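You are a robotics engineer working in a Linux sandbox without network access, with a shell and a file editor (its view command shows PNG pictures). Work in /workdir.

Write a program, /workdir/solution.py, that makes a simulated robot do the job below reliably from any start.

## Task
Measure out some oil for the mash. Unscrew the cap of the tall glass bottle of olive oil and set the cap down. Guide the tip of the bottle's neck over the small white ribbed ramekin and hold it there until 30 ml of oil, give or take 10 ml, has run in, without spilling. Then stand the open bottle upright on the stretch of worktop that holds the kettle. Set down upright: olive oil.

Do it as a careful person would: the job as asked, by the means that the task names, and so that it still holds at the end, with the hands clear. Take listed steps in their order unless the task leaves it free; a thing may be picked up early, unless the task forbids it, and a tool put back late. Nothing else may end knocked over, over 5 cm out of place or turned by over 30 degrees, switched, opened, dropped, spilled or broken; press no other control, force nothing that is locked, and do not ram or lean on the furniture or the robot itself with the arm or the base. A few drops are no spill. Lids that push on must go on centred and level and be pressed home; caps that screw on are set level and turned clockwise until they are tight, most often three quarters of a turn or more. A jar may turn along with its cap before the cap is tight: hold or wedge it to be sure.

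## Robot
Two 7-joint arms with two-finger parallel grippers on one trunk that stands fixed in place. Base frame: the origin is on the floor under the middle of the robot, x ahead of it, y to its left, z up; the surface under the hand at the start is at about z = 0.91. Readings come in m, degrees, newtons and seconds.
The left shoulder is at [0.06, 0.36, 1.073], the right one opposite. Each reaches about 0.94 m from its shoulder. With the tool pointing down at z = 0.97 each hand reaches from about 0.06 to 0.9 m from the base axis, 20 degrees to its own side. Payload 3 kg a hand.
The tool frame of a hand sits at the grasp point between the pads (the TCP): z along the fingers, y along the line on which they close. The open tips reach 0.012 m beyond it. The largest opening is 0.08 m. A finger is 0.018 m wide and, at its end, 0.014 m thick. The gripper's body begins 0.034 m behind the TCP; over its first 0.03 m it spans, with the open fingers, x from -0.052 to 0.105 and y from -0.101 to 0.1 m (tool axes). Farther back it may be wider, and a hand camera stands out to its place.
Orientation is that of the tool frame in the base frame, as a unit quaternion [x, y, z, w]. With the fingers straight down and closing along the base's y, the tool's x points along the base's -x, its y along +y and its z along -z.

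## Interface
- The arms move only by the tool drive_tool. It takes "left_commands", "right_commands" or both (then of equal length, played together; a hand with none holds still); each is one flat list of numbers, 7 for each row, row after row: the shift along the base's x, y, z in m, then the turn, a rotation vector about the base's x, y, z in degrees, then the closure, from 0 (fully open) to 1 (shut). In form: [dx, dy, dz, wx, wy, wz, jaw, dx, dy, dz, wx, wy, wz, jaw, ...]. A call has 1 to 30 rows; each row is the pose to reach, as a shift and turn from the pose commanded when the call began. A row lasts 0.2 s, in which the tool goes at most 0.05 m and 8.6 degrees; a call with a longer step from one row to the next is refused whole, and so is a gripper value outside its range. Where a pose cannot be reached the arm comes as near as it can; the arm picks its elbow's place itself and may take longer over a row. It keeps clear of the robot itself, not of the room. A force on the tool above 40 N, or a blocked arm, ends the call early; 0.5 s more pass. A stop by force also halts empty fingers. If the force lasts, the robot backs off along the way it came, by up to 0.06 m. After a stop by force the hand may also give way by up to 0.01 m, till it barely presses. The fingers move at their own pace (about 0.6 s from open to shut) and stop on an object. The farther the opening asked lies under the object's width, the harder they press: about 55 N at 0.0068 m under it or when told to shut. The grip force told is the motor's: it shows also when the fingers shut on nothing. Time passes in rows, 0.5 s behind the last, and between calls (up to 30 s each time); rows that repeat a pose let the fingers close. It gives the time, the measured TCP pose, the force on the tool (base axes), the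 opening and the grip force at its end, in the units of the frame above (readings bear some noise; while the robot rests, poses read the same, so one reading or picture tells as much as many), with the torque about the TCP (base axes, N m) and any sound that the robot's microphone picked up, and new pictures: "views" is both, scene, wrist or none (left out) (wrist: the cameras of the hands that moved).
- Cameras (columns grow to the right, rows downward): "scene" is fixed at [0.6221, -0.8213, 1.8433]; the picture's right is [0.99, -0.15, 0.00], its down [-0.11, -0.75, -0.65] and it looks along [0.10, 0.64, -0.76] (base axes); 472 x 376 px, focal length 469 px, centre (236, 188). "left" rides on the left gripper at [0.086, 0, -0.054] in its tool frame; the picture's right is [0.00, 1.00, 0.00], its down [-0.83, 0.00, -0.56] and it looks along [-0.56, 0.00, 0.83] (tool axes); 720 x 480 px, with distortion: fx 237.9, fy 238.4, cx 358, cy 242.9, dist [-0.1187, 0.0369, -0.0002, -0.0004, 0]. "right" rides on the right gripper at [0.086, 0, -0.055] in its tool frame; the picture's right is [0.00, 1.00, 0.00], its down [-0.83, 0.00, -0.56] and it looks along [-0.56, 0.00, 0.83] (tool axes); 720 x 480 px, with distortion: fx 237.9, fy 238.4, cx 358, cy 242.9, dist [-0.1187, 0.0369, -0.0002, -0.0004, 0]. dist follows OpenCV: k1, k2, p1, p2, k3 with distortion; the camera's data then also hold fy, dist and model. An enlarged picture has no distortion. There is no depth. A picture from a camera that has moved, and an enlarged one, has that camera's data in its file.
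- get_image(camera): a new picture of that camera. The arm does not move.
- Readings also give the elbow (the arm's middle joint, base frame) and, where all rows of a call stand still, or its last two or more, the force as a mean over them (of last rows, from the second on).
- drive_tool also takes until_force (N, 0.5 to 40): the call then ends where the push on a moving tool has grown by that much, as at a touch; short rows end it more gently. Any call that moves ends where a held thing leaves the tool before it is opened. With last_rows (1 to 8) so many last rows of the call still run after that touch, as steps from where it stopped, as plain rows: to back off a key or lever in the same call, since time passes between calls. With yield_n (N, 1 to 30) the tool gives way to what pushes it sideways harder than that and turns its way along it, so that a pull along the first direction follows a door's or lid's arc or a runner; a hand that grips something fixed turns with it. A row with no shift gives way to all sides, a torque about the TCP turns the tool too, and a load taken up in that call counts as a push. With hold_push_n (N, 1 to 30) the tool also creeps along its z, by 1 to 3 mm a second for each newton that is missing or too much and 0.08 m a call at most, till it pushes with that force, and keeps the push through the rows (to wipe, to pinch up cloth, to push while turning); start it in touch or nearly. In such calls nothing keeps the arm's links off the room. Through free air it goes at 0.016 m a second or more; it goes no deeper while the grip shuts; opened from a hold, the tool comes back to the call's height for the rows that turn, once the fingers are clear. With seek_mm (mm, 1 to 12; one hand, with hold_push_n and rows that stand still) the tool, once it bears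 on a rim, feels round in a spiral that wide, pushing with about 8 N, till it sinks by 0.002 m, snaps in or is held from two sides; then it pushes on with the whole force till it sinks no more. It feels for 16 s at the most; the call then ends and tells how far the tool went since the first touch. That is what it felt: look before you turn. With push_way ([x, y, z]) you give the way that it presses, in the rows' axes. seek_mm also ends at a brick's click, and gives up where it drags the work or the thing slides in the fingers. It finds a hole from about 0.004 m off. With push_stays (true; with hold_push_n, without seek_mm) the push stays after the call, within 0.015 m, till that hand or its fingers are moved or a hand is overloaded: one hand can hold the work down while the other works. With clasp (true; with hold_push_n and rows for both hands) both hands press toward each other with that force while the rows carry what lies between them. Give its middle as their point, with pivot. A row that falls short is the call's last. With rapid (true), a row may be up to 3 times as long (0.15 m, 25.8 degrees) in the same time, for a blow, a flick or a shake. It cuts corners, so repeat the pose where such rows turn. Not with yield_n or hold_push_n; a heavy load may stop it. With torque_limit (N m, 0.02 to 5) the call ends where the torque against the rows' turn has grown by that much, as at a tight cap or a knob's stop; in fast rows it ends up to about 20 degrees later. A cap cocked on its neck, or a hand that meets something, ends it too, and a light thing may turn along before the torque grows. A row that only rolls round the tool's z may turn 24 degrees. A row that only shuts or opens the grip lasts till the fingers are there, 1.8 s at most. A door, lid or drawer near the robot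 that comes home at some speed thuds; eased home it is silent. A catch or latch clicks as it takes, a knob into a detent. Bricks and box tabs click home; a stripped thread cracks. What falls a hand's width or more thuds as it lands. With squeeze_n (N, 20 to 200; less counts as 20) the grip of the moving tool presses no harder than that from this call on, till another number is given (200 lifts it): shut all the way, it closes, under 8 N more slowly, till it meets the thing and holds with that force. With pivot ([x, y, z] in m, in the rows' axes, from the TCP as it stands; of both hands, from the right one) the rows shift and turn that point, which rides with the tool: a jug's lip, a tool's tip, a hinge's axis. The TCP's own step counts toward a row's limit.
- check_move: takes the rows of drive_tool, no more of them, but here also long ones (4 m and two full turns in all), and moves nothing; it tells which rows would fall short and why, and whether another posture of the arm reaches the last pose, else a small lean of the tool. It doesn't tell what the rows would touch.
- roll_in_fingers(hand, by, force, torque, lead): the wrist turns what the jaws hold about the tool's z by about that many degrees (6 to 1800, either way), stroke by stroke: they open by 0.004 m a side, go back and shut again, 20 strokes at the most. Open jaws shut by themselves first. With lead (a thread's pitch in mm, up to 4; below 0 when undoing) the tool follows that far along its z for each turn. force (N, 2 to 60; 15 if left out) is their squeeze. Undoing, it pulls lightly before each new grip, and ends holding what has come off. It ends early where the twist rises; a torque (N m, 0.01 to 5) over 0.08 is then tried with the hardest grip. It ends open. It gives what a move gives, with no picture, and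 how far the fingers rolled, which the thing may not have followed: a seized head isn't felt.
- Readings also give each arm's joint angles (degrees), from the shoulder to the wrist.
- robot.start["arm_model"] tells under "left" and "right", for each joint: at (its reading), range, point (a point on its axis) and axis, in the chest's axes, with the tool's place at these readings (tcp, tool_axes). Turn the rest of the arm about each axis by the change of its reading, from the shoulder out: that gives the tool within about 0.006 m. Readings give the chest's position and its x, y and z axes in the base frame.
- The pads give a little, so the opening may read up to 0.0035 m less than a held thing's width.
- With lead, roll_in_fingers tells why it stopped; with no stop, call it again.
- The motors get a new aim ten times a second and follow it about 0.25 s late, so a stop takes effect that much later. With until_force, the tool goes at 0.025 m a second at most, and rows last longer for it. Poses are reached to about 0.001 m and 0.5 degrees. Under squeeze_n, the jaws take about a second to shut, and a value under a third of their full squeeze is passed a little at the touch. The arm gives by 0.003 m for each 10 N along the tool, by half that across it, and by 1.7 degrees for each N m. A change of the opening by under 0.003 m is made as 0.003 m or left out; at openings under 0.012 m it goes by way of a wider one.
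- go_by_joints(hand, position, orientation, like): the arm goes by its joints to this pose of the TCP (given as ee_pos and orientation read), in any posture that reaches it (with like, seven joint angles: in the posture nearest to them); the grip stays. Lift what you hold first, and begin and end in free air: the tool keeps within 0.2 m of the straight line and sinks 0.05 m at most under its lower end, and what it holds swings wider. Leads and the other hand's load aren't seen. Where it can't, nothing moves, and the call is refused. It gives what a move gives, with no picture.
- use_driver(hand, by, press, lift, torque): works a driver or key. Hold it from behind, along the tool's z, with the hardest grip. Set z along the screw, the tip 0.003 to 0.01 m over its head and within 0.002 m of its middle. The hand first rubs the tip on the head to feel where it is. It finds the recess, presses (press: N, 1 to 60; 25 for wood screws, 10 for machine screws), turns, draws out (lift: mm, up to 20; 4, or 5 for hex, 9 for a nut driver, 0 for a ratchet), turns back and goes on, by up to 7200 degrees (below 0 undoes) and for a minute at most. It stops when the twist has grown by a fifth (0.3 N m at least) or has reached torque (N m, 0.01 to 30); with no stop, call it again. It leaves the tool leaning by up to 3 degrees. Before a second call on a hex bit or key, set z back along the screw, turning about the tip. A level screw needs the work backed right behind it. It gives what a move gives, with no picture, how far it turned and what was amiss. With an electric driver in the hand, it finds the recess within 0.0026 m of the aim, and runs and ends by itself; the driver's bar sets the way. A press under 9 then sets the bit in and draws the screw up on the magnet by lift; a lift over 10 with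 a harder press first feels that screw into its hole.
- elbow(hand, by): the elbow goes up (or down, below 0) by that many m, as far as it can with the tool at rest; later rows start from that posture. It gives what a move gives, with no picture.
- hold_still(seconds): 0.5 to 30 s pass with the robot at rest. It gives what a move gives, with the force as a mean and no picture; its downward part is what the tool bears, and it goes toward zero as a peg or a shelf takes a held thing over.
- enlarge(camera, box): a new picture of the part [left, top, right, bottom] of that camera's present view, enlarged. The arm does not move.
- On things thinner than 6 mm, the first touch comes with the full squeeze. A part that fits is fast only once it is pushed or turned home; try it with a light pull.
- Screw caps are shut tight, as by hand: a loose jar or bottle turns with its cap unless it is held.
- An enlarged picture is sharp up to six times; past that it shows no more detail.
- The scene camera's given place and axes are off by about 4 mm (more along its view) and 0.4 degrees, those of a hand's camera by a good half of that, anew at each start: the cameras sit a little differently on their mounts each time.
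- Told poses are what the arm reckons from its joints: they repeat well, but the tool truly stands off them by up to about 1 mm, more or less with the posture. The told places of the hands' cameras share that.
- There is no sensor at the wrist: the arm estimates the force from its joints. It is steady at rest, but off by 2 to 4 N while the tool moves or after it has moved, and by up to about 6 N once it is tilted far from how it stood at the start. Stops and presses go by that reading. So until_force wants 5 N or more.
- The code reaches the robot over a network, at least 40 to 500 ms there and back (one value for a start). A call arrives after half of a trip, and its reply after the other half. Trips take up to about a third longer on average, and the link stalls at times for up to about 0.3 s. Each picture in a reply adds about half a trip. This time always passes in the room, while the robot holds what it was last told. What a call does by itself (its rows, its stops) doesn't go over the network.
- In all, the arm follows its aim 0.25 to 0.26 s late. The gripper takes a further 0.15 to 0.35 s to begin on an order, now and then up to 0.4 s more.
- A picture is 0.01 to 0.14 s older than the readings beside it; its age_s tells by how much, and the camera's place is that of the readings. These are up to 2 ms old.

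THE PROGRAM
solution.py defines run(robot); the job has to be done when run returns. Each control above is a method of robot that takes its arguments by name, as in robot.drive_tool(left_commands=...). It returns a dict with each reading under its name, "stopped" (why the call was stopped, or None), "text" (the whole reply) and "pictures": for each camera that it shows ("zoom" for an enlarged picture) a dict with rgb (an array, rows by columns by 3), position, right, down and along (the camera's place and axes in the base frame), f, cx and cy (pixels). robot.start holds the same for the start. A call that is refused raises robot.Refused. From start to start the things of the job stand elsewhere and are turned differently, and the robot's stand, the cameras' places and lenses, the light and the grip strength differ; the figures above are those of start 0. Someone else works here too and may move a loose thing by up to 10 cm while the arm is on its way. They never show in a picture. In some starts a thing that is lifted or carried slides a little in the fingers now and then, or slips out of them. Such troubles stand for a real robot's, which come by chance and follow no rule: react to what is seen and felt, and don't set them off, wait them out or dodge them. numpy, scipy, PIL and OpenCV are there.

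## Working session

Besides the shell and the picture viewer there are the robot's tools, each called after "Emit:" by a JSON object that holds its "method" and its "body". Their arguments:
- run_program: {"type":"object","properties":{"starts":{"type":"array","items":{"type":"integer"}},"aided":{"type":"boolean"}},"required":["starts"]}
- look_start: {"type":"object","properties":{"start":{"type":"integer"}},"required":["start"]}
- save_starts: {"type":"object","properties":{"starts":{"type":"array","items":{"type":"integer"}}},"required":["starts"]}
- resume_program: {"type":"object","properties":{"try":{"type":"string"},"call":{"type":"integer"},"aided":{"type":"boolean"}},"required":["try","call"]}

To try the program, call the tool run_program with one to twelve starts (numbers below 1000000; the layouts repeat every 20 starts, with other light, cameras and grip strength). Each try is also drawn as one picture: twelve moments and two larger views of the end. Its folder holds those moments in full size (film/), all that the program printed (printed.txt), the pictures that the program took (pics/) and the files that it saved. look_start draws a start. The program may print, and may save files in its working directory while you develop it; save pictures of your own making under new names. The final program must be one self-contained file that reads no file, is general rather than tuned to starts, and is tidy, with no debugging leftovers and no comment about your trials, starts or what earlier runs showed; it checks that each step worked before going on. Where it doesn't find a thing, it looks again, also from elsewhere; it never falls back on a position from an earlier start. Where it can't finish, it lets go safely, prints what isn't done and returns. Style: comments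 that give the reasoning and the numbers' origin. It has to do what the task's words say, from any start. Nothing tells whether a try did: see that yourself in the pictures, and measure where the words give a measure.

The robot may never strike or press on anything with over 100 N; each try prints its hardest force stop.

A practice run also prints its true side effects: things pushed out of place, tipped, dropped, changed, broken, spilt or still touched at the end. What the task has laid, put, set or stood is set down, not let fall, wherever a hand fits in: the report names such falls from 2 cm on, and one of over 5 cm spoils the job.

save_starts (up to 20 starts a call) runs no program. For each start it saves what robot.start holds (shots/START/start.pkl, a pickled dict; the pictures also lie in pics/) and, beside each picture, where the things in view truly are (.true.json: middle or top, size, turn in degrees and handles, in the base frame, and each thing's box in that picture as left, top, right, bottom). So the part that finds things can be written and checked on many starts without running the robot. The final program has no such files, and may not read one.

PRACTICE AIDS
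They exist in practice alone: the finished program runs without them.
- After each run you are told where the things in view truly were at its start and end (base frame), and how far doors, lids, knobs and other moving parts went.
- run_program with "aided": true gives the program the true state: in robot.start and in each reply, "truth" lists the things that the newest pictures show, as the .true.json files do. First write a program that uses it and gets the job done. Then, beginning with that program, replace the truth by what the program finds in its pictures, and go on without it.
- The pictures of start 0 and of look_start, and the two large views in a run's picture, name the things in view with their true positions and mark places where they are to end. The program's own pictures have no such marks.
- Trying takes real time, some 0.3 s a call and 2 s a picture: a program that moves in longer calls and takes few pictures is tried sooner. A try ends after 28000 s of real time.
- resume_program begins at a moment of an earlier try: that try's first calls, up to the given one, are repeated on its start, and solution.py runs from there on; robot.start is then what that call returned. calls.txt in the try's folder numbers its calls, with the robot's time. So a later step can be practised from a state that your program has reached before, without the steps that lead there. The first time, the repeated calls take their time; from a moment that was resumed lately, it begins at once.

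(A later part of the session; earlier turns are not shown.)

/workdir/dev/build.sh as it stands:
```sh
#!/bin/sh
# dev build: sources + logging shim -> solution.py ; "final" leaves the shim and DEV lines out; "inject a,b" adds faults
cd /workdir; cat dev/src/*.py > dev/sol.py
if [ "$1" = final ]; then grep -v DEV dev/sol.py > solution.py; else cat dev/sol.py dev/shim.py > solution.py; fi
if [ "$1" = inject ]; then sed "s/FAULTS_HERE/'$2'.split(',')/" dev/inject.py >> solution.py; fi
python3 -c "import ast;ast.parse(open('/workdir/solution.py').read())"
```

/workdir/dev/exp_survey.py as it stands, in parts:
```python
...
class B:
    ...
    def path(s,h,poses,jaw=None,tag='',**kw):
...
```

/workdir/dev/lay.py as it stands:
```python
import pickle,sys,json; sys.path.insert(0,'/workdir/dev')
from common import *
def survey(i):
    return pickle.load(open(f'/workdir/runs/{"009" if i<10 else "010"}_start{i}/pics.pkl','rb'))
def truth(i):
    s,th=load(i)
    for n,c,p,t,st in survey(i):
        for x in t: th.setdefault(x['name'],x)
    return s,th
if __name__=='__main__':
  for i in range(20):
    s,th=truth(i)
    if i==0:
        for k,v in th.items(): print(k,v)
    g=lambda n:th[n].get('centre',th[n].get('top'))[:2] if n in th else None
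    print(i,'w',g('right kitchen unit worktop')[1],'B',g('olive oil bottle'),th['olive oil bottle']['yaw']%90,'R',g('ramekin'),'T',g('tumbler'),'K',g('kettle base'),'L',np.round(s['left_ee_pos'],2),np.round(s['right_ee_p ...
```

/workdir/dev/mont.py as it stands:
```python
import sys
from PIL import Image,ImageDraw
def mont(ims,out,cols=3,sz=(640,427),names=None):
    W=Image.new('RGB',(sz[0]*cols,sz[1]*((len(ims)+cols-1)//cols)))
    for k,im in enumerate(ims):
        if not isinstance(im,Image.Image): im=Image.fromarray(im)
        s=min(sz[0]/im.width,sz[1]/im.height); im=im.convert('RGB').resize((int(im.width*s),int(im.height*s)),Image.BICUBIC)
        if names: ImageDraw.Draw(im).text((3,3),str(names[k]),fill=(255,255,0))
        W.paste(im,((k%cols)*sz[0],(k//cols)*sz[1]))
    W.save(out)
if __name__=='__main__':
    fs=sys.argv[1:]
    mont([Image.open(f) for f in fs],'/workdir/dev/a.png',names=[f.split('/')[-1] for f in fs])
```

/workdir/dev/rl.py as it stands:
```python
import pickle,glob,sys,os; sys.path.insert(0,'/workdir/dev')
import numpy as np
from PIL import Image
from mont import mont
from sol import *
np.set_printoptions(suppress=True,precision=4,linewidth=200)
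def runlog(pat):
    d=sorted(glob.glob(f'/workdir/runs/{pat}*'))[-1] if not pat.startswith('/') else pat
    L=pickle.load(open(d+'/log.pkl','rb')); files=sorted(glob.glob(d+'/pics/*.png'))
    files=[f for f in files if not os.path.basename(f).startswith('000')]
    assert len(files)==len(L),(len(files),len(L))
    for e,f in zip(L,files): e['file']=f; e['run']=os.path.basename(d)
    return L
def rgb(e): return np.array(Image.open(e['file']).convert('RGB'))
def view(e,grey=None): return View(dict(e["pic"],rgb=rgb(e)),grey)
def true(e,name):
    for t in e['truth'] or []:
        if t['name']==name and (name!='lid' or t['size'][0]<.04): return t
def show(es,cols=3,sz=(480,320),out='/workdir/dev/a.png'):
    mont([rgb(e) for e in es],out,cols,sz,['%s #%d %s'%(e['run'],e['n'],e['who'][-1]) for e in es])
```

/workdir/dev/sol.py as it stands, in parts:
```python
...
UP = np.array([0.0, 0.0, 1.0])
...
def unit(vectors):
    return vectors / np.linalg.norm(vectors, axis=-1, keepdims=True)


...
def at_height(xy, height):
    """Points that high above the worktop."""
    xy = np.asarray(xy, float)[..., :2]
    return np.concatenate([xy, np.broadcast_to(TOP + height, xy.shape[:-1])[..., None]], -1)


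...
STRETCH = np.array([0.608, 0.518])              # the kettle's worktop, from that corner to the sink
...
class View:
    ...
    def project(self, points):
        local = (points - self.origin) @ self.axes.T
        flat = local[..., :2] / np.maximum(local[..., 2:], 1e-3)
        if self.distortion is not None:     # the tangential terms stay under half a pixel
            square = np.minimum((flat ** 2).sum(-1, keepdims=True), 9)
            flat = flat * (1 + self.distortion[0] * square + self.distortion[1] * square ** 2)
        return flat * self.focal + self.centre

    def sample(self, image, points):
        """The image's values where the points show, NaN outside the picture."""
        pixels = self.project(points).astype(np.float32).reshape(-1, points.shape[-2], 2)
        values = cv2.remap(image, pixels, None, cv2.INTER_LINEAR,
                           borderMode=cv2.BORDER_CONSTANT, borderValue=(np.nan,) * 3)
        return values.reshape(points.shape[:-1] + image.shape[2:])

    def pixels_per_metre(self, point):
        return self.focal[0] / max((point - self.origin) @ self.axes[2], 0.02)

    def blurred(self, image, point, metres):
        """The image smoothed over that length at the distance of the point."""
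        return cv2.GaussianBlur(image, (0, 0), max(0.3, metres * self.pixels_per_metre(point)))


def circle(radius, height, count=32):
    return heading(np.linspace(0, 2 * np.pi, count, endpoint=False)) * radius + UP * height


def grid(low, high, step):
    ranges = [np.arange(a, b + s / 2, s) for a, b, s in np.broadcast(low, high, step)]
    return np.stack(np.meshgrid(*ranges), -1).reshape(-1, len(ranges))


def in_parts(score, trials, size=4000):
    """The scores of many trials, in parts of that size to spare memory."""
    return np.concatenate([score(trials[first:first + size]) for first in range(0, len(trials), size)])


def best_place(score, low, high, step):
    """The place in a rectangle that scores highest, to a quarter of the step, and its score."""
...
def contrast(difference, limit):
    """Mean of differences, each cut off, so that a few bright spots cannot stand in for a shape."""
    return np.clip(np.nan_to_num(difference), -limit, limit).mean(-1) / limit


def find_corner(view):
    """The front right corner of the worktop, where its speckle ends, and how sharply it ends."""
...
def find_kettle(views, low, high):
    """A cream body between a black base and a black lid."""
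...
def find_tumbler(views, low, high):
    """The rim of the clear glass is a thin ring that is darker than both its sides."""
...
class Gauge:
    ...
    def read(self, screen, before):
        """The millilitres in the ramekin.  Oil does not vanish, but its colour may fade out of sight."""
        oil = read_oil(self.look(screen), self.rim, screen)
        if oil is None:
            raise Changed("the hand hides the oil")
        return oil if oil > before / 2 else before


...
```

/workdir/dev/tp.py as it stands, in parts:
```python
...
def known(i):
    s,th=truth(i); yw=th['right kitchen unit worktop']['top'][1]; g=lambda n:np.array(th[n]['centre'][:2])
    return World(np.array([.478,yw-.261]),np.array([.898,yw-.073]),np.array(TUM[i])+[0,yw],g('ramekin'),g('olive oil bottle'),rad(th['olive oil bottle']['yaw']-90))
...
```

Emit:
{"method": "run_program", "body": {"starts": [30,33,36,34], "aided": true}}

```text
start 30: the program ran to its end; ended at 302 s after 244 calls; force stops 0; side effects: none; picture: runs/031_start30/film.png
truly, at the start (base frame, m): olive oil bottle middle [0.617, -0.077, 1.054], turned 162.0 degrees; ramekin middle [0.673, 0.059, 0.933], turned 178.0 degrees; right kitchen unit worktop top [0.788, -0.099, 0.91], turned -90.0 degrees; lid middle [0.617, -0.077, 1.191], turned 162.0 degrees
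truly, at the end (base frame, m): olive oil bottle middle [0.64, -0.087, 1.054], turned 168.0 degrees; ramekin middle [0.673, 0.059, 0.933], turned 178.0 degrees; right kitchen unit worktop top [0.788, -0.099, 0.91], turned -90.0 degrees
truly, parts that move: kettle lid turns from 0 (shut) to 82 (open) degrees: -0 at the start, -0 to -0 on the way, -0 at the end; kettle switch turns from 0 (shut) to 14 (open) degrees: 0 at the start, 0 to 0 on the way, 0 at the end; kitchen unit cupboard drawer slides from 0 (shut) to 475 (open) mm: 0 at the start, 0 to 0 on the way, 0 at the end; microwave door turns from 0 (shut) to 100 (open) degrees: 0 at the start, 0 to 0 on the way, 0 at the end; microwave turntable turns from 0 (shut) to 90 (open) degrees: 0 at the start, 0 to 0 on the way, 0 at the end
Planning anew: the bottle is no longer where it stood.
Planning anew: the load slipped out of the fingers.
The cap fell instead of being set down.
Planning anew: the load slipped out of the fingers.
Not done: setting the cap down.

start 33: the program ran to its end; ended at 395 s after 328 calls; force stops 0; side effects: none; picture: runs/031_start33/film.png
truly, at the start (base frame, m): olive oil bottle middle [0.768, -0.089, 1.054], turned -115.0 degrees; ramekin middle [0.658, -0.119, 0.933], turned -104.0 degrees; right kitchen unit worktop top [0.788, -0.199, 0.91], turned -90.0 degrees; lid middle [0.768, -0.089, 1.191], turned -115.0 degrees
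truly, at the end (base frame, m): olive oil bottle middle [0.548, -0.008, 1.054], turned -126.0 degrees; ramekin middle [0.658, -0.119, 0.933], turned -104.0 degrees; right kitchen unit worktop top [0.788, -0.199, 0.91], turned -90.0 degrees
truly, parts that move: kettle lid turns from 0 (shut) to 82 (open) degrees: -0 at the start, -0 to -0 on the way, -0 at the end; kettle switch turns from 0 (shut) to 14 (open) degrees: 0 at the start, 0 to 0 on the way, 0 at the end; kitchen unit cupboard drawer slides from 0 (shut) to 475 (open) mm: 0 at the start, 0 to 0 on the way, 0 at the end; tap spout turns from 0 (shut) to 60 (open) degrees: 0 at the start, 0 to 0 on the way, 0 at the end; right wall cupboard cupboard door turns from 0 (shut) to 94 (open) degrees: 0 at the start, 0 to 0 on the way, 0 at the end; microwave door turns from 0 (shut) to 100 (open) degrees: 0 at the start, 0 to 0 on the way, 0 at the end
Planning anew: the load slipped out of the fingers.
Planning anew: the left arm left its way: another posture.
Planning anew: the load slipped out of the fingers.
The cap fell instead of being set down.
Planning anew: the load slipped out of the fingers.
Not done: setting the cap down.

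start 36: the program ran to its end; ended at 422 s after 342 calls; force stops 0; side effects: none; picture: runs/031_start36/film.png
truly, at the start (base frame, m): olive oil bottle middle [0.75, -0.087, 1.054], turned 179.0 degrees; ramekin middle [0.61, -0.106, 0.933], turned -113.0 degrees; right kitchen unit worktop top [0.788, -0.199, 0.91], turned -90.0 degrees; lid middle [0.75, -0.087, 1.191], turned 179.0 degrees
truly, at the end (base frame, m): olive oil bottle middle [0.631, -0.295, 1.054], turned 168.0 degrees; ramekin middle [0.663, -0.144, 0.933], turned -109.0 degrees; right kitchen unit worktop top [0.788, -0.199, 0.91], turned -90.0 degrees
truly, parts that move: kettle lid turns from 0 (shut) to 82 (open) degrees: -0 at the start, -0 to -0 on the way, -0 at the end; kettle switch turns from 0 (shut) to 14 (open) degrees: 0 at the start, 0 to 0 on the way, 0 at the end; kitchen unit cupboard drawer slides from 0 (shut) to 475 (open) mm: 0 at the start, 0 to 0 on the way, 0 at the end; third wall cupboard cupboard door turns from 0 (shut) to 94 (open) degrees: 0 at the start, 0 to 0 on the way, 0 at the end; microwave door turns from 0 (shut) to 100 (open) degrees: 0 at the start, 0 to 0 on the way, 0 at the end; tap spout turns from 0 (shut) to 60 (open) degrees: 0 at the start, 0 to 0 on the way, 0 at the end
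Planning anew: the load slipped out of the fingers.
Planning anew: the bottle now stands where there is room to work.
Planning anew: the load slipped out of the fingers.
The cap fell instead of being set down.
Planning anew: the load slipped out of the fingers.
Not done: setting the cap down.

start 34: the program ran to its end; ended at 375 s after 255 calls; force stops 0; side effects: none; picture: runs/031_start34/film.png
truly, at the start (base frame, m): olive oil bottle middle [0.66, -0.126, 1.054], turned -74.0 degrees; ramekin middle [0.674, -0.263, 0.933], turned 169.0 degrees; right kitchen unit worktop top [0.788, -0.199, 0.91], turned -90.0 degrees; lid middle [0.66, -0.126, 1.191], turned -74.0 degrees
truly, at the end (base frame, m): olive oil bottle middle [0.786, -0.165, 1.054], turned -48.0 degrees; ramekin middle [0.674, -0.263, 0.933], turned 169.0 degrees; right kitchen unit worktop top [0.788, -0.199, 0.91], turned -90.0 degrees
truly, parts that move: kettle lid turns from 0 (shut) to 82 (open) degrees: -0 at the start, -0 to -0 on the way, -0 at the end; kitchen unit cupboard drawer slides from 0 (shut) to 475 (open) mm: 0 at the start, 0 to 0 on the way, 0 at the end; kettle switch turns from 0 (shut) to 14 (open) degrees: 0 at the start, 0 to 0 on the way, 0 at the end; tap spout turns from 0 (shut) to 60 (open) degrees: 0 at the start, 0 to 0 on the way, 0 at the end; tap lever turns from 0 (shut) to 40 (open) degrees: -0 at the start, -0 to -0 on the way, -0 at the end; microwave door turns from 0 (shut) to 100 (open) degrees: 0 at the start, 0 to 0 on the way, 0 at the end; microwave turntable turns from 0 (shut) to 90 (open) degrees: 0 at the start, 0 to 0 on the way, 0 at the end
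Planning anew: the load slipped out of the fingers.
The cap fell instead of being set down.
Planning anew: the oil cannot be poured and watched from this grip.
Planning anew: the load slipped out of the fingers.
Not done: setting the cap down.
```

```bash
cd /workdir; sh dev/build.sh; python3 dev/sum.py 031 | grep -v Done: | cut -c1-520
```

```text
== 031_start30 cpu 2.9 conf 0.0 bot:r:0.73 ram:r:0.53 <INJECT ramekin [0.5836 0.0575]> 
  #12 ANEW: the bottle is no longer where it stood. bot:r:0.73 ram:r:0.54 c:5mm:0.61 bias:-1,-0:0.51 cap:0.45 cap:0.89 <INJECT drop right> 
  #83 ANEW: the load slipped out of the fingers. 
  #83 The cap fell instead of being set down. <loose cap scene [1.054 0.03 ] 0.07> <loose cap right [ 0.653 -0.294] 0.58> ram:r:0.38 ram:s:0.83 gauge:0.90/0.79 <INJECT drop left> 
  #102 ANEW: the load slipped out of the fingers. bot:l:0.25 bot:s:0.61 ram:r:0.92 c:6mm:0.69 bias:-1,-2:0.50 gauge:0.84/0.95 c:2mm:0.66 
  #244 Not done: setting the cap down.
  hold h 0.125..0.131 pitch -1..-0 score>=0.37  oil |94.0° 6 12 21 26 =26.9
== 031_start33 cpu 12.3 conf 0.0 bot:r:0.58 ram:r:0.90 <INJECT ramekin [ 0.5633 -0.1245]> 
  #18 ANEW: the bottle is no longer where it stood. bot:l:0.29 bot:s:0.43 ram:l:0.31 ram:s:0.27 ram:r:0.75 c:5mm:0.80 <INJECT drop left> 
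  #58 ANEW: the load slipped out of the fingers. bot:r:0.12 bot:s:0.75 ram:r:0.36 ram:s:0.88 c:8mm:0.80 w:112:0.30 w:6:0.78 w:7:0.73 w:8:0.85 w:8:0.89 w:7:0.85 w:5:0.70 c:3mm:0.80 
  #111 ANEW: the left arm left its way: another posture. bot:r:0.16 bot:l:0.75 ram:r:0.90 c:5mm:0.69 bias:2,-4:0.46 cap:0.51 cap:0.91 
  #160 MOVED tumbler [  0.69   -0.431   0.956 180.      0.   ]->[   0.69    -0.446    0.957 -179.       5.   ]  <INJECT drop right> 
  #162 MOVED tumbler [   0.69    -0.446    0.957 -179.       5.   ]->[   0.689   -0.456    0.958 -176.      12.   ]  
  #164 MOVED tumbler [   0.689   -0.455    0.958 -176.      12.   ]->[   0.69    -0.446    0.956 -176.       0.   ]  
  #164 ANEW: the load slipped out of the fingers. 
  #164 The cap fell instead of being set down. 
  #165 MOVED tumbler [   0.69    -0.446    0.956 -176.       0.   ]->[   0.69    -0.455    0.958 -176.      11.   ]  <loose cap scene [ 0.688 -0.377] 0.47> ram:s:0.54 
  #169 MOVED tumbler [   0.69    -0.455    0.958 -176.      11.   ]->[   0.69    -0.446    0.956 -176.       0.   ]  gauge:0.65/0.78 <INJECT drop left> 
  #174 ANEW: the load slipped out of the fingers. bot:r:0.29 bot:l:0.20 bot:s:0.59 ram:r:0.85 c:12mm:0.64 bias:3,1:0.35 gauge:0.74/0.68 c:4mm:0.63 
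  #328 Not done: setting the cap down.
  hold h 0.119..0.121 pitch -1..0 score>=0.36  oil |94.0° 5 12 13 13 |94.6° 18 24 26 30 =31.4
== 031_start34 cpu 2.2 conf 0.86 bot:r:0.94 ram:r:0.88 <INJECT ramekin [ 0.5821 -0.2705]> c:8mm:0.52 bias:4,-4:0.44 cap:0.58 cap:0.72 <INJECT drop right> 
  #55 ANEW: the load slipped out of the fingers. 
  #55 The cap fell instead of being set down. <loose cap scene [ 0.944 -0.007] 0.20> <loose cap right [ 0.571 -0.334] 0.36> <loose cap right [ 0.575 -0.336] 0.47> ram:r:0.92 c:3mm:0.56 
  #74 ANEW: the oil cannot be poured and watched from this grip. bot:r:0.91 ram:r:0.90 c:9mm:0.54 bias:4,-5:0.44 gauge:0.94/0.81 <INJECT drop left> 
  #100 ANEW: the load slipped out of the fingers. bot:l:0.26 bot:s:1.00 ram:r:0.92 c:12mm:0.56 bias:4,-2:0.44 gauge:0.90/0.89 c:2mm:0.53 
  #255 Not done: setting the cap down.
  hold h 0.120..0.125 pitch -0..1 score>=0.38  oil |94.0° 7 12 17 21 25 26 28 30 =30.0
== 031_start36 cpu 4.8 conf 0.57 bot:r:0.40 bot:l:0.43 ram:r:0.90 <INJECT ramekin [ 0.6616 -0.0358]> c:4mm:0.78 <INJECT drop right> 
  #33 ANEW: the load slipped out of the fingers. bot:l:0.43 ram:l:0.90 c:3mm:0.73 w:7:0.89 w:6:0.32 w:116:0.22 w:69:0.26 w:82:0.29 w:95:0.28 w:124:0.23 c:1mm:0.75 
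  #87 ANEW: the bottle now stands where there is room to work. bot:r:0.12 bot:l:0.74 ram:r:0.91 c:3mm:0.66 bias:2,0:0.43 cap:0.73 cap:0.90 <INJECT drop right> 
  #144 MOVED ramekin [ 6.10e-01 -1.06e-01  9.33e-01 -1.13e+02  0.00e+00]->[   0.663   -0.144    0.933 -109.       0.   ]  
  #144 ANEW: the load slipped out of the fingers. 
  #144 The cap fell instead of being set down. <loose cap right [ 0.695 -0.044] 0.59> ram:s:0.31 c:0mm:0.65 ram:r:0.67 c:1mm:0.64 bias:2,-0:0.44 gauge:0.86/0.94 <INJECT drop left> 
  #189 ANEW: the load slipped out of the fingers. bot:r:0.84 ram:r:0.86 c:7mm:0.66 bias:1,2:0.45 gauge:0.83/0.97 c:2mm:0.61 
  #342 Not done: setting the cap down.
  hold h 0.120..0.121 pitch -0..1 score>=0.31  oil |94.6° 8 12 16 20 24 26 29 =29.6
```

```bash
cd /workdir; grep -v "^DEV" runs/031_start33/log.txt | awk '/^#157 /,/^#163 /' | cut -c1-150; cat > dev/tt.py <<'E'
import sys,time; sys.path.insert(0,'/workdir/dev')
from rl import *
from tp import known
seen=set(); out=[]
for d in sorted(glob.glob('/workdir/runs/0[23][0-9]_start*'))[::-1]:
    s=int(d.split('start')[1])
    if s in seen or int(d.split('/')[-1][:3])<24 or not os.path.exists(d+'/log.pkl'): continue
    seen.add(s); L=runlog(d); v=[view(e) for e in L[:2]]; w=known(s%20)
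    c,cs=find_corner(v[0]); low,high=c+.02,c+STRETCH-[.2,0]
    k,ks=find_kettle(v,low+[.2,0],c+STRETCH-.07)
    t,sc=find_tumbler(v,low,high)
    tr=[x for e in L for x in [true(e,'tumbler')] if x]
    ref=np.array(tr[0]['centre'][:2]) if tr else w.tumbler
    print(s,'corner',(1e3*(c-w.corner)).round(),'%.2f'%cs,'kettle',(1e3*(k-w.kettle)).round(),'%.2f'%ks,'tumbler',t,(1e3*(t-ref)).round(),'%.2f'%sc,'T' if tr else '')
E
python3 dev/tt.py
```

```text
#157 213.1 unscrew/jaws drive r [0.5948, -0.0152, 1.2051] F[0.0, 0.0, -1.6] gap 0.0320 q[16, 15, 20, 80, -5, 86, -183]
      TRUE olive oil bottle (0.595, -0.015, 1.054, -121.0, 0)
      TRUE lid (0.595, -0.015, 1.201, -72.0, 0)
#158 215.2 unscrew drive r [0.5948, -0.015, 1.255] F[0.7, 1.8, -2.3] gap 0.0320 q[17, 18, 20, 69, -6, 94, -183]
      TRUE lid (0.595, -0.015, 1.25, -72.0, 0)
#159 218.1 set_cap_down/travel/hop go_by r [0.5685, -0.2351, 1.4323] F[-0.7, 1.4, -1.7] gap 0.0320 q[10, -14, 1, 88, 8, 80, -165] dq 0.4 cpu 1.1
      TRUE olive oil bottle (0.594, -0.015, 1.054, -121.0, 0)
      TRUE lid (0.57, -0.234, 1.428, -111.0, 26)
#160 219.8 set_cap_down/travel/hop go_by r [0.6836, -0.3725, 0.9801] F[-0.7, 1.3, -2.1] gap 0.0320 q[-3, 18, 2, 108, -1, 54, -154] dq 0.9
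      TRUE olive oil bottle (0.595, -0.015, 1.054, -121.0, 0)
      TRUE lid (0.684, -0.372, 0.975, -135.0, 0)
      TRUE tumbler (0.69, -0.446, 0.957, -179.0, 5)
#161  set_cap_down get_i right
#162 222.2 _hop2/_drop/jaws drive r [0.6835, -0.3722, 0.9801] F[-0.3, 0.9, -2.2] gap 0.0801 q[-3, 18, 2, 108, -1, 54, -154]
      TRUE lid (0.684, -0.372, 0.92, -135.0, 0)
      TRUE tumbler (0.689, -0.456, 0.958, -176.0, 12)
#163 223.1 set_cap_down/_hop2/_drop drive r [0.6833, -0.3721, 0.9847] F[0.3, 1.8, -2.9] gap 0.0801 q[-3, 18, 2, 108, -1, 54, -154]
36 corner [-4. -4.] 0.57 kettle [-2. -2.] 0.90 tumbler [ 0.74  -0.405] [ 3. -5.] 0.24 T
34 corner [ 0. -2.] 0.71 kettle [-4. -2.] 0.73 tumbler [ 0.73  -0.403] [-1. -3.] 0.50 T
33 corner [-6.  0.] 0.34 kettle [-2.  0.] 0.92 tumbler [ 0.811 -0.299] [121. 132.] 0.22 T
30 corner [ 0. -2.] 0.50 kettle [4. 2.] 0.92 tumbler [ 0.537 -0.298] [2. 2.] 0.56 T
37 corner [-4.  0.] 0.61 kettle [0. 2.] 0.90 tumbler [ 0.687 -0.344] [-3. -1.] 0.34 T
35 corner [0. 0.] 0.86 kettle [-2.  0.] 0.83 tumbler [ 0.621 -0.348] [-1.  2.] 0.68 T
32 corner [-6.  0.] 0.94 kettle [-6.  4.] 0.83 tumbler [ 0.523 -0.299] [-3.  1.] 0.74 T
31 corner [-2.  4.] 0.99 kettle [-6.  0.] 0.95 tumbler [ 0.749 -0.348] [-4.  2.] 0.53 T
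29 corner [ 2. -2.] 0.77 kettle [ 0. -4.] 0.91 tumbler [ 0.609 -0.302] [-0. -2.] 0.67 T
26 corner [ 0. -2.] 1.04 kettle [ 0. -2.] 0.81 tumbler [ 0.601 -0.351] [ 0. -1.] 0.69 T
28 corner [-2.  0.] 0.58 kettle [0. 2.] 0.89 tumbler [ 0.576 -0.349] [-2.  1.] 0.50 T
27 corner [-2. -2.] 0.62 kettle [4. 0.] 0.91 tumbler [ 0.564 -0.349] [1. 1.] 0.42 T
25 corner [-2.  0.] 0.80 kettle [-4. -2.] 0.90 tumbler [ 0.659 -0.301] [-4. -1.] 0.65 T
24 corner [-8. -2.] 0.78 kettle [-6.  2.] 0.73 tumbler [ 0.606 -0.303] [-1. -3.] 0.42 T
23 corner [0. 0.] 0.91 kettle [-6. -4.] 0.91 tumbler [ 0.686 -0.297] [-4. -0.] 0.75 T
22 corner [-10.   4.] 0.63 kettle [-10.   8.] 0.65 tumbler [ 0.518 -0.395] [0. 5.] 0.45 T
21 corner [-2.  0.] 0.52 kettle [0. 4.] 0.90 tumbler [ 0.743 -0.398] [-1.  2.] 0.31 T
20 corner [ 2. -6.] 0.84 kettle [-6. -2.] 0.57 tumbler [ 0.659 -0.357] [ 2. -7.] 0.51 T
19 corner [0. 0.] 0.54 kettle [-2.  0.] 0.91 tumbler [ 0.534 -0.399] [0. 1.] 0.82 T
18 corner [0. 0.] 0.91 kettle [2. 0.] 0.69 tumbler [ 0.745 -0.348] [-1.  2.] 0.44 T
17 corner [0. 0.] 0.70 kettle [0. 0.] 0.88 tumbler [ 0.689 -0.342] [-1.  1.] 0.53 T
16 corner [ 0. -4.] 0.53 kettle [-2.  0.] 0.87 tumbler [ 0.736 -0.396] [-1.  4.] 0.28 T
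15 corner [-2. -2.] 0.84 kettle [ 2. -2.] 0.79 tumbler [ 0.62  -0.352] [-2. -2.] 0.63 T
13 corner [-2. -4.] 0.30 kettle [-2. -4.] 0.92 tumbler [ 0.691 -0.438] [ 1. -7.] 0.34 T
8 corner [-4.  0.] 0.78 kettle [-8. -2.] 0.94 tumbler [ 0.575 -0.349] [-3.  1.] 0.37 T
14 corner [ 0. -2.] 0.59 kettle [-2. -4.] 0.72 tumbler [ 0.729 -0.403] [-2. -3.] 0.38 T
12 corner [0. 0.] 0.76 kettle [0. 4.] 0.79 tumbler [ 0.529 -0.297] [3. 3.] 0.69 T
11 corner [ 2. -4.] 0.82 kettle [-2. -2.] 0.93 tumbler [ 0.753 -0.352] [ 0. -2.] 0.54 T
10 corner [-4. -2.] 0.83 kettle [-2.  0.] 0.91 tumbler [ 0.534 -0.299] [-1.  1.] 0.76 T
5 corner [-4.  0.] 0.76 kettle [-4.  0.] 0.92 tumbler [ 0.659 -0.299] [-4.  1.] 0.50 T
4 corner [ 0. -2.] 1.00 kettle [2. 0.] 0.71 tumbler [ 0.607 -0.301] [ 0. -1.] 0.47 T
1 corner [2. 0.] 0.65 kettle [-2.  0.] 0.90 tumbler [ 0.745 -0.402] [ 1. -2.] 0.42 T
9 corner [0. 2.] 0.95 kettle [-4.  0.] 0.92 tumbler [ 0.607 -0.299] [-2.  1.] 0.73 T
7 corner [-4.  0.] 0.56 kettle [-4.  0.] 0.91 tumbler [ 0.56  -0.349] [-3.  1.] 0.60 T
6 corner [ 0. -2.] 0.93 kettle [ 2. -2.] 0.79 tumbler [ 0.601 -0.351] [ 0. -1.] 0.51 T
2 corner [-4. -4.] 0.40 kettle [-6.  2.] 0.68 tumbler [ 0.517 -0.398] [-1.  2.] 0.53 T
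3 corner [-2.  0.] 0.81 kettle [-4.  0.] 0.90 tumbler [ 0.687 -0.296] [-3.  1.] 0.72 T
0 corner [0. 0.] 0.75 kettle [0. 8.] 0.60 tumbler [ 0.659 -0.349] [2. 1.] 0.80 T
```

```bash
cd /workdir; python3 - <<'E'
import sys; sys.path.insert(0,'dev')
from rl import *
from tp import known
ims=[];names=[]
for p in ('031_start33','031_start36','029_start21','028_start16'):
    L=runlog(p); w=known(int(p.split('start')[1])%20)
    for e in L[:2]:
        v=view(e); im=rgb(e); c=v.project(at_height(w.tumbler,.06)[None])[0].astype(int)
        x0=np.clip(c[0]-110,0,im.shape[1]-220); y0=np.clip(c[1]-90,0,im.shape[0]-180)
        ims.append(im[y0:y0+180,x0:x0+220]); names.append(p+e['camera']+str(im.shape))
mont(ims,'dev/a.png',4,(385,315),names)
E
```

```text
(no output)
```

View /workdir/dev/a.png

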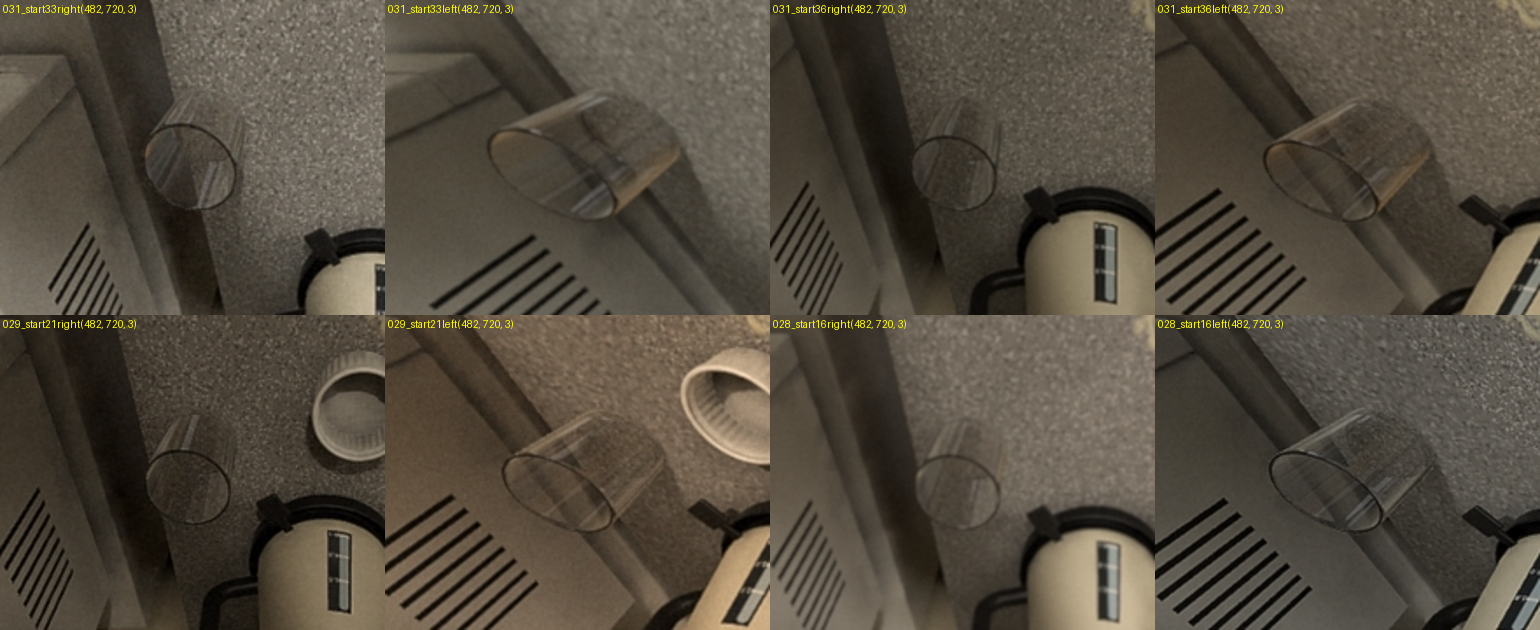

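```bash
cd /workdir; cat > dev/tt2.py <<'E'
import sys,time,pickle; sys.path.insert(0,'/workdir/dev')
from rl import *
from tp import known
def surveys():
    seen=set()
    for d in sorted(glob.glob('/workdir/runs/0[23][0-9]_start*'))[::-1]:
        s=int(d.split('start')[1])
        if s in seen or int(d.split('/')[-1][:3])<24 or not os.path.exists(d+'/log.pkl'): continue
        seen.add(s); L=runlog(d); tr=[x for e in L for x in [true(e,'tumbler')] if x]
        yield s,[view(e) for e in L[:2]],known(s%20),np.array(tr[0]['centre'][:2])
def make(view,R,H,d,blur,lim,wdir):
    light=view.blurred(view.light,at_height([.65,-.3],H),blur); outward=circle(1,0,48); along=np.cross(UP,outward)
    def score(places):
        ring=at_height(places,H)[:,None]+R*outward
        across=unit(np.cross(along,ring-view.origin)); crest=view.sample(light,ring)
        a,b=(view.sample(light,ring+d*s*across)-crest for s in (1,-1))
        t=contrast(np.minimum(a,b),lim)
        if wdir:
            f=np.abs(view.sample(light,ring+d*along)+view.sample(light,ring-d*along)-2*crest)/2
            t=contrast(np.minimum(a,b)-wdir*f,lim)
        return t
    return score
if __name__=='__main__':
  S=list(surveys())
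  for par in eval(sys.argv[1]):
    T=[];F=[]
    for s,vs,w,ref in S:
        t=[];f=[]
        for v in vs:
            sc=make(v,*par); t.append(best_place(sc,ref-.01,ref+.01,.002)[1])
            P=grid(w.corner+.02,w.corner+STRETCH-[.2,0],.004); P=P[np.linalg.norm(P-ref,axis=1)>.03]; x=in_parts(sc,P); b=P[x.argmax()]; f.append(best_place(sc,b-.003,b+.003,.002)[1])
        T.append(t);F.append(f)
    T=np.array(T);F=np.array(F)
    print(par,'true min',T.min(0),'p10',np.percentile(T,10,axis=0),'med',np.median(T,0),'false max',F.max(0),'med',np.median(F,0),flush=True)
E
timeout 550 python3 dev/tt2.py "[(.038,.092,.003,.0008,.1,0),(.038,.092,.004,.0008,.1,0),(.038,.092,.003,.0008,.1,1),(.039,.092,.003,.0008,.1,0),(.037,.092,.003,.0008,.1,0),(.038,.092,.003,.0008,.05,0),(.038,.092,.0025,.0005,.1,0)]"
```

```text
(0.038, 0.092, 0.003, 0.0008, 0.1, 0) true min [ 0.063 -0.045] p10 [0.283 0.277] med [0.844 0.61 ] false max [0.155 0.121] med [0.023 0.027]
(0.038, 0.092, 0.004, 0.0008, 0.1, 0) true min [0.152 0.066] p10 [0.336 0.322] med [0.829 0.644] false max [0.199 0.225] med [0.073 0.093]
(0.038, 0.092, 0.003, 0.0008, 0.1, 1) true min [-0.006 -0.152] p10 [0.202 0.165] med [0.764 0.456] false max [-0.052 -0.016] med [-0.132 -0.071]
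(0.039, 0.092, 0.003, 0.0008, 0.1, 0) true min [0.199 0.354] p10 [0.417 0.502] med [0.816 0.847] false max [0.094 0.193] med [0.017 0.027]
(0.037, 0.092, 0.003, 0.0008, 0.1, 0) true min [-0.1   -0.053] p10 [-0.004 -0.005] med [0.266 0.143] false max [0.094 0.113] med [0.024 0.047]
(0.038, 0.092, 0.003, 0.0008, 0.05, 0) true min [ 0.119 -0.003] p10 [0.326 0.298] med [0.88  0.665] false max [0.159 0.193] med [0.03  0.068]
(0.038, 0.092, 0.0025, 0.0005, 0.1, 0) true min [ 0.038 -0.088] p10 [0.269 0.212] med [0.855 0.545] false max [0.104 0.127] med [0.007 0.021]
```

```bash
cd /workdir; python3 - <<'E'
import sys; sys.path.insert(0,'dev')
from tt2 import *
S=list(surveys())
for s,vs,w,ref in S[:38:2]:
    o=[]
    for v in vs:
        r=[(best_place(make(v,R,.092,.003,.0008,.1,.5),ref-.012,ref+.012,.002)[1],R) for R in np.arange(.037,.0425,.0005)]
        o.append('%.2f@%.4f'%max(r))
    print(s,ref,o)
print({tuple(true(e,'tumbler')['size']) for p in ('031_start33','031_start36','030_start35','030_start30') for e in runlog(p) if true(e,'tumbler')})
E
```

```text
36 [ 0.737 -0.4  ] ['0.31@0.0395', '0.44@0.0390']
33 [ 0.69  -0.431] ['0.28@0.0405', '0.35@0.0400']
37 [ 0.69  -0.343] ['0.95@0.0390', '0.53@0.0395']
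32 [ 0.526 -0.3  ] ['1.00@0.0385', '0.92@0.0390']
29 [ 0.609 -0.3  ] ['0.94@0.0380', '0.94@0.0395']
28 [ 0.578 -0.35 ] ['0.82@0.0380', '0.61@0.0390']
25 [ 0.663 -0.3  ] ['0.94@0.0385', '0.74@0.0395']
23 [ 0.69  -0.297] ['1.00@0.0385', '0.86@0.0390']
21 [ 0.744 -0.4  ] ['0.40@0.0390', '0.42@0.0385']
19 [ 0.534 -0.4  ] ['0.77@0.0385', '0.89@0.0390']
17 [ 0.69  -0.343] ['0.98@0.0385', '0.59@0.0395']
15 [ 0.622 -0.35 ] ['0.86@0.0385', '0.89@0.0400']
8 [ 0.578 -0.35 ] ['0.79@0.0390', '0.54@0.0395']
12 [ 0.526 -0.3  ] ['0.99@0.0380', '0.88@0.0385']
10 [ 0.535 -0.3  ] ['0.99@0.0380', '1.00@0.0390']
4 [ 0.607 -0.3  ] ['1.00@0.0390', '0.93@0.0380']
9 [ 0.609 -0.3  ] ['1.00@0.0385', '0.83@0.0390']
6 [ 0.601 -0.35 ] ['0.85@0.0385', '0.73@0.0390']
3 [ 0.69  -0.297] ['0.94@0.0385', '0.82@0.0390']
{(0.08, 0.078, 0.092)}
```

```bash
cd /workdir; python3 - <<'E'
import sys; sys.path.insert(0,'dev')
from tt2 import *
S=[x for x in surveys() if x[0] in(36,33,21,32)]
ims=[];names=[]
for s,vs,w,ref in S:
    for v in vs:
        b,sc=best_place(make(v,.039,.092,.003,.0008,.1,.5),ref-.012,ref+.012,.002)
        out=circle(1,0,180); ring=at_height(b,.092)+.039*out; ac=unit(np.cross(np.cross(UP,out),ring-v.origin))
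        p=v.sample(v.light,ring[None]+np.arange(-.01,.0101,.0005)[:,None,None]*ac); p=p-np.median(p,0)
        ims.append(np.repeat(np.clip(128+400*p,0,255).astype('uint8')[...,None],3,2)); names.append('%d %.2f %.1f px/mm'%(s,sc,v.pixels_per_metre(ring[0])/1e3))
mont(ims,'dev/a.png',2,(720,164),names)
E
```

```text
(no output)
```

View /workdir/dev/a.png

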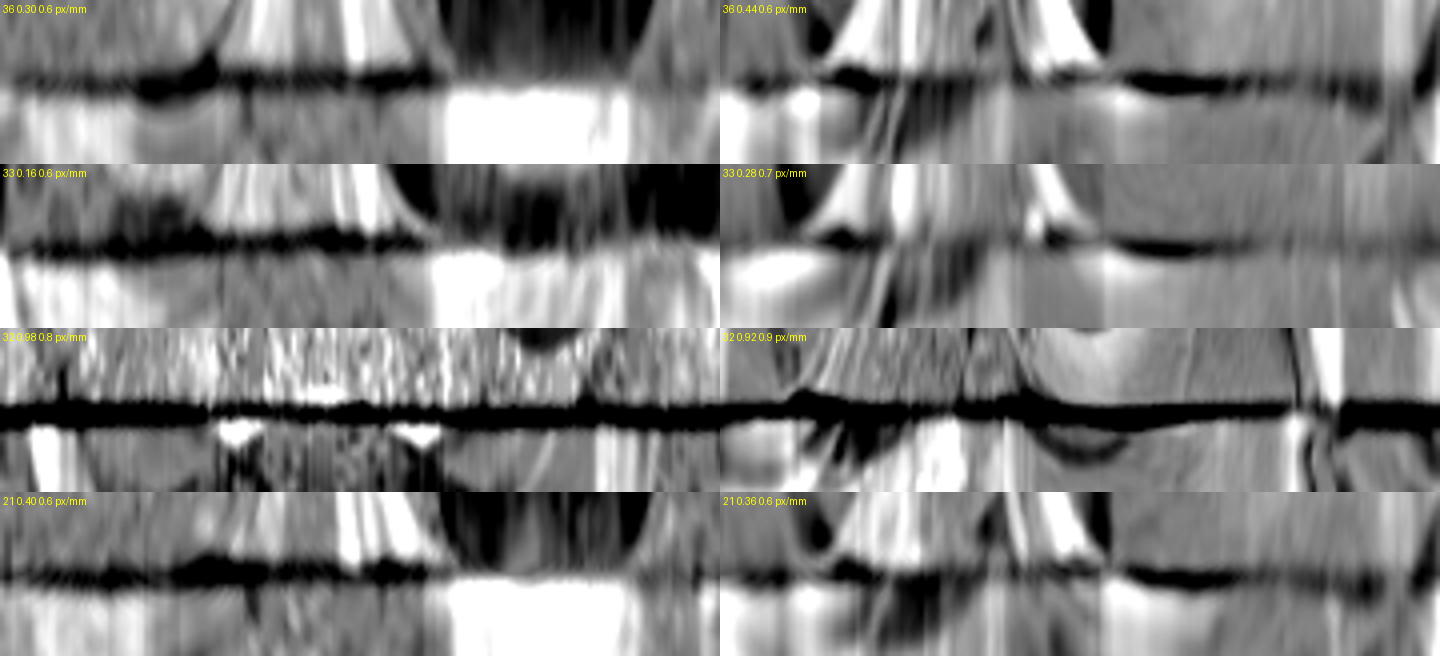

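```bash
cd /workdir; python3 - <<'E'
s=open('dev/tt2.py').read()
i=s.index('def make'); j=s.index("if __name__")
s=s[:i]+'''def make(view,R,H,bead,d,blur,lim,w):
    light=view.blurred(view.light,at_height([.65,-.3],H),blur); outward=circle(1,0,48); along=np.cross(UP,outward)
    def score(places):
        ring=at_height(places,H)[:,None]+R*outward
        across,crest,total=unit(np.cross(along,ring-view.origin)),view.sample(light,ring),0
        for side in (across,-across):
            edge=ring+bead*side
            steep,flat=((view.sample(light,edge+.0015*way)-view.sample(light,edge-.0015*way))**2 for way in (side,along))
            total+=w*contrast((steep-flat)/(steep+flat+.015**2),1)+(2-w)*contrast(view.sample(light,ring+d*side)-crest,lim)
        return total/4
    return score
'''+s[j:]
open('dev/tt2.py','w').write(s)
E
timeout 570 python3 dev/tt2.py "[(.039,.092,.0015,.0035,.001,.12,1),(.039,.092,.002,.004,.001,.12,1),(.039,.092,.0026,.005,.001,.12,1),(.039,.092,.002,.004,.001,.12,2),(.039,.092,.002,.004,.001,.12,0),(.0395,.092,.002,.004,.001,.06,1)]"
```

```text
(0.039, 0.092, 0.0015, 0.0035, 0.001, 0.12, 1) true min [0.643 0.631] p10 [0.724 0.685] med [0.851 0.857] false max [0.563 0.622] med [0.439 0.491]
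(0.039, 0.092, 0.002, 0.004, 0.001, 0.12, 1) true min [0.663 0.625] p10 [0.744 0.676] med [0.862 0.857] false max [0.603 0.643] med [0.44  0.505]
(0.039, 0.092, 0.0026, 0.005, 0.001, 0.12, 1) true min [0.618 0.558] p10 [0.719 0.646] med [0.844 0.804] false max [0.641 0.671] med [0.45  0.517]
(0.039, 0.092, 0.002, 0.004, 0.001, 0.12, 2) true min [0.731 0.585] p10 [0.781 0.674] med [0.83  0.797] false max [0.958 0.966] med [0.926 0.925]
(0.039, 0.092, 0.002, 0.004, 0.001, 0.12, 0) true min [0.573 0.612] p10 [0.684 0.686] med [0.913 0.893] false max [0.552 0.558] med [0.353 0.409]
(0.0395, 0.092, 0.002, 0.004, 0.001, 0.06, 1) true min [0.642 0.661] p10 [0.717 0.682] med [0.81 0.83] false max [0.614 0.66 ] med [0.435 0.523]
```

```bash
cd /workdir; python3 - <<'E'
s=open('dev/tt2.py').read()
i=s.index('def make'); j=s.index("if __name__")
s=s[:i]+'''def make(view,R,d,blur,lim,neg,w):
    light=view.blurred(view.light,at_height([.65,-.3],.092),blur); outward=circle(1,0,48); along=np.cross(UP,outward)
    def score(places):
        ring=at_height(places,.092)[:,None]+R*outward
        across=unit(np.cross(along,ring-view.origin)); crest=view.sample(light,ring)
        a,b=(view.sample(light,ring+d*s*across)-crest for s in (1,-1))
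        f=np.abs(view.sample(light,ring+d*along)+view.sample(light,ring-d*along)-2*crest)/2 if w else 0
        return np.clip(np.nan_to_num(np.minimum(a,b)-w*f),-neg*lim,lim).mean(-1)/lim
    return score
'''+s[j:].replace('.004); P=','.003); P=')
open('dev/tt2.py','w').write(s)
E
timeout 570 python3 dev/tt2.py "[(.039,.003,.0008,.05,1,0),(.039,.003,.0008,.05,0,0),(.039,.003,.0008,.05,0,1),(.039,.003,.0008,.03,0,1),(.0395,.0035,.0008,.04,0,1),(.0395,.003,.0006,.04,.3,1)]"
```

```text
(0.039, 0.003, 0.0008, 0.05, 1, 0) true min [0.229 0.422] p10 [0.451 0.537] med [0.849 0.853] false max [0.181 0.185] med [0.073 0.083]
(0.039, 0.003, 0.0008, 0.05, 0, 0) true min [0.597 0.63 ] p10 [0.701 0.698] med [0.905 0.908] false max [0.544 0.614] med [0.384 0.47 ]
(0.039, 0.003, 0.0008, 0.05, 0, 1) true min [0.569 0.563] p10 [0.633 0.638] med [0.847 0.875] false max [0.511 0.542] med [0.312 0.378]
(0.039, 0.003, 0.0008, 0.03, 0, 1) true min [0.583 0.623] p10 [0.672 0.677] med [0.872 0.883] false max [0.539 0.581] med [0.335 0.403]
(0.0395, 0.0035, 0.0008, 0.04, 0, 1) true min [0.525 0.604] p10 [0.63  0.634] med [0.737 0.82 ] false max [0.558 0.602] med [0.341 0.412]
(0.0395, 0.003, 0.0006, 0.04, 0.3, 1) true min [0.377 0.495] p10 [0.438 0.56 ] med [0.602 0.788] false max [0.407 0.459] med [0.131 0.198]
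```

```bash
cd /workdir; cat > dev/tt3.py <<'E'
import sys; sys.path.insert(0,'/workdir/dev')
from tt2 import *
S=list(surveys())
for par in eval(sys.argv[1]):
    T=[];F=[];where=[]
    for s,vs,w,ref in S:
        low,high=w.corner+.02,w.corner+STRETCH-[.2,0]; P=grid(low,high,.002); nx=len(np.arange(low[0],high[0]+.001,.002))
        M=[in_parts(make(v,*par),P).reshape(-1,nx).astype(np.float32) for v in vs]
        C=np.mean([cv2.dilate(m,np.ones((5,5))) for m in M],0).ravel(); far=np.linalg.norm(P-ref,axis=1)>.03
        T.append(C[~far].max()); F.append(C[far].max()); b=P[far][M[0].ravel()[far].argmax()]
        where.append('r' if np.linalg.norm(b-w.ramekin)<.07 else 'k' if np.linalg.norm(b-w.kettle)<.13 else 'b' if np.linalg.norm(b-w.bottle)<.1 else '.')
    print(par,'true',np.sort(T)[:4],np.median(T),'false',np.sort(F)[-4:],''.join(where),flush=True)
E
timeout 570 python3 dev/tt3.py "[(.039,.003,.0008,.05,1,0),(.039,.003,.0008,.05,.3,0)]"
```

```text
(0.039, 0.003, 0.0008, 0.05, 1, 0) true [0.263 0.319 0.334 0.371] 0.7033483 false [0.028 0.03  0.034 0.047] ....r..............b..b........r......
(0.039, 0.003, 0.0008, 0.05, 0.3, 0) true [0.471 0.49  0.49  0.503] 0.77140665 false [0.246 0.248 0.248 0.256] .rr.r.b...b...b.r...rrb.br.....r.r....
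```

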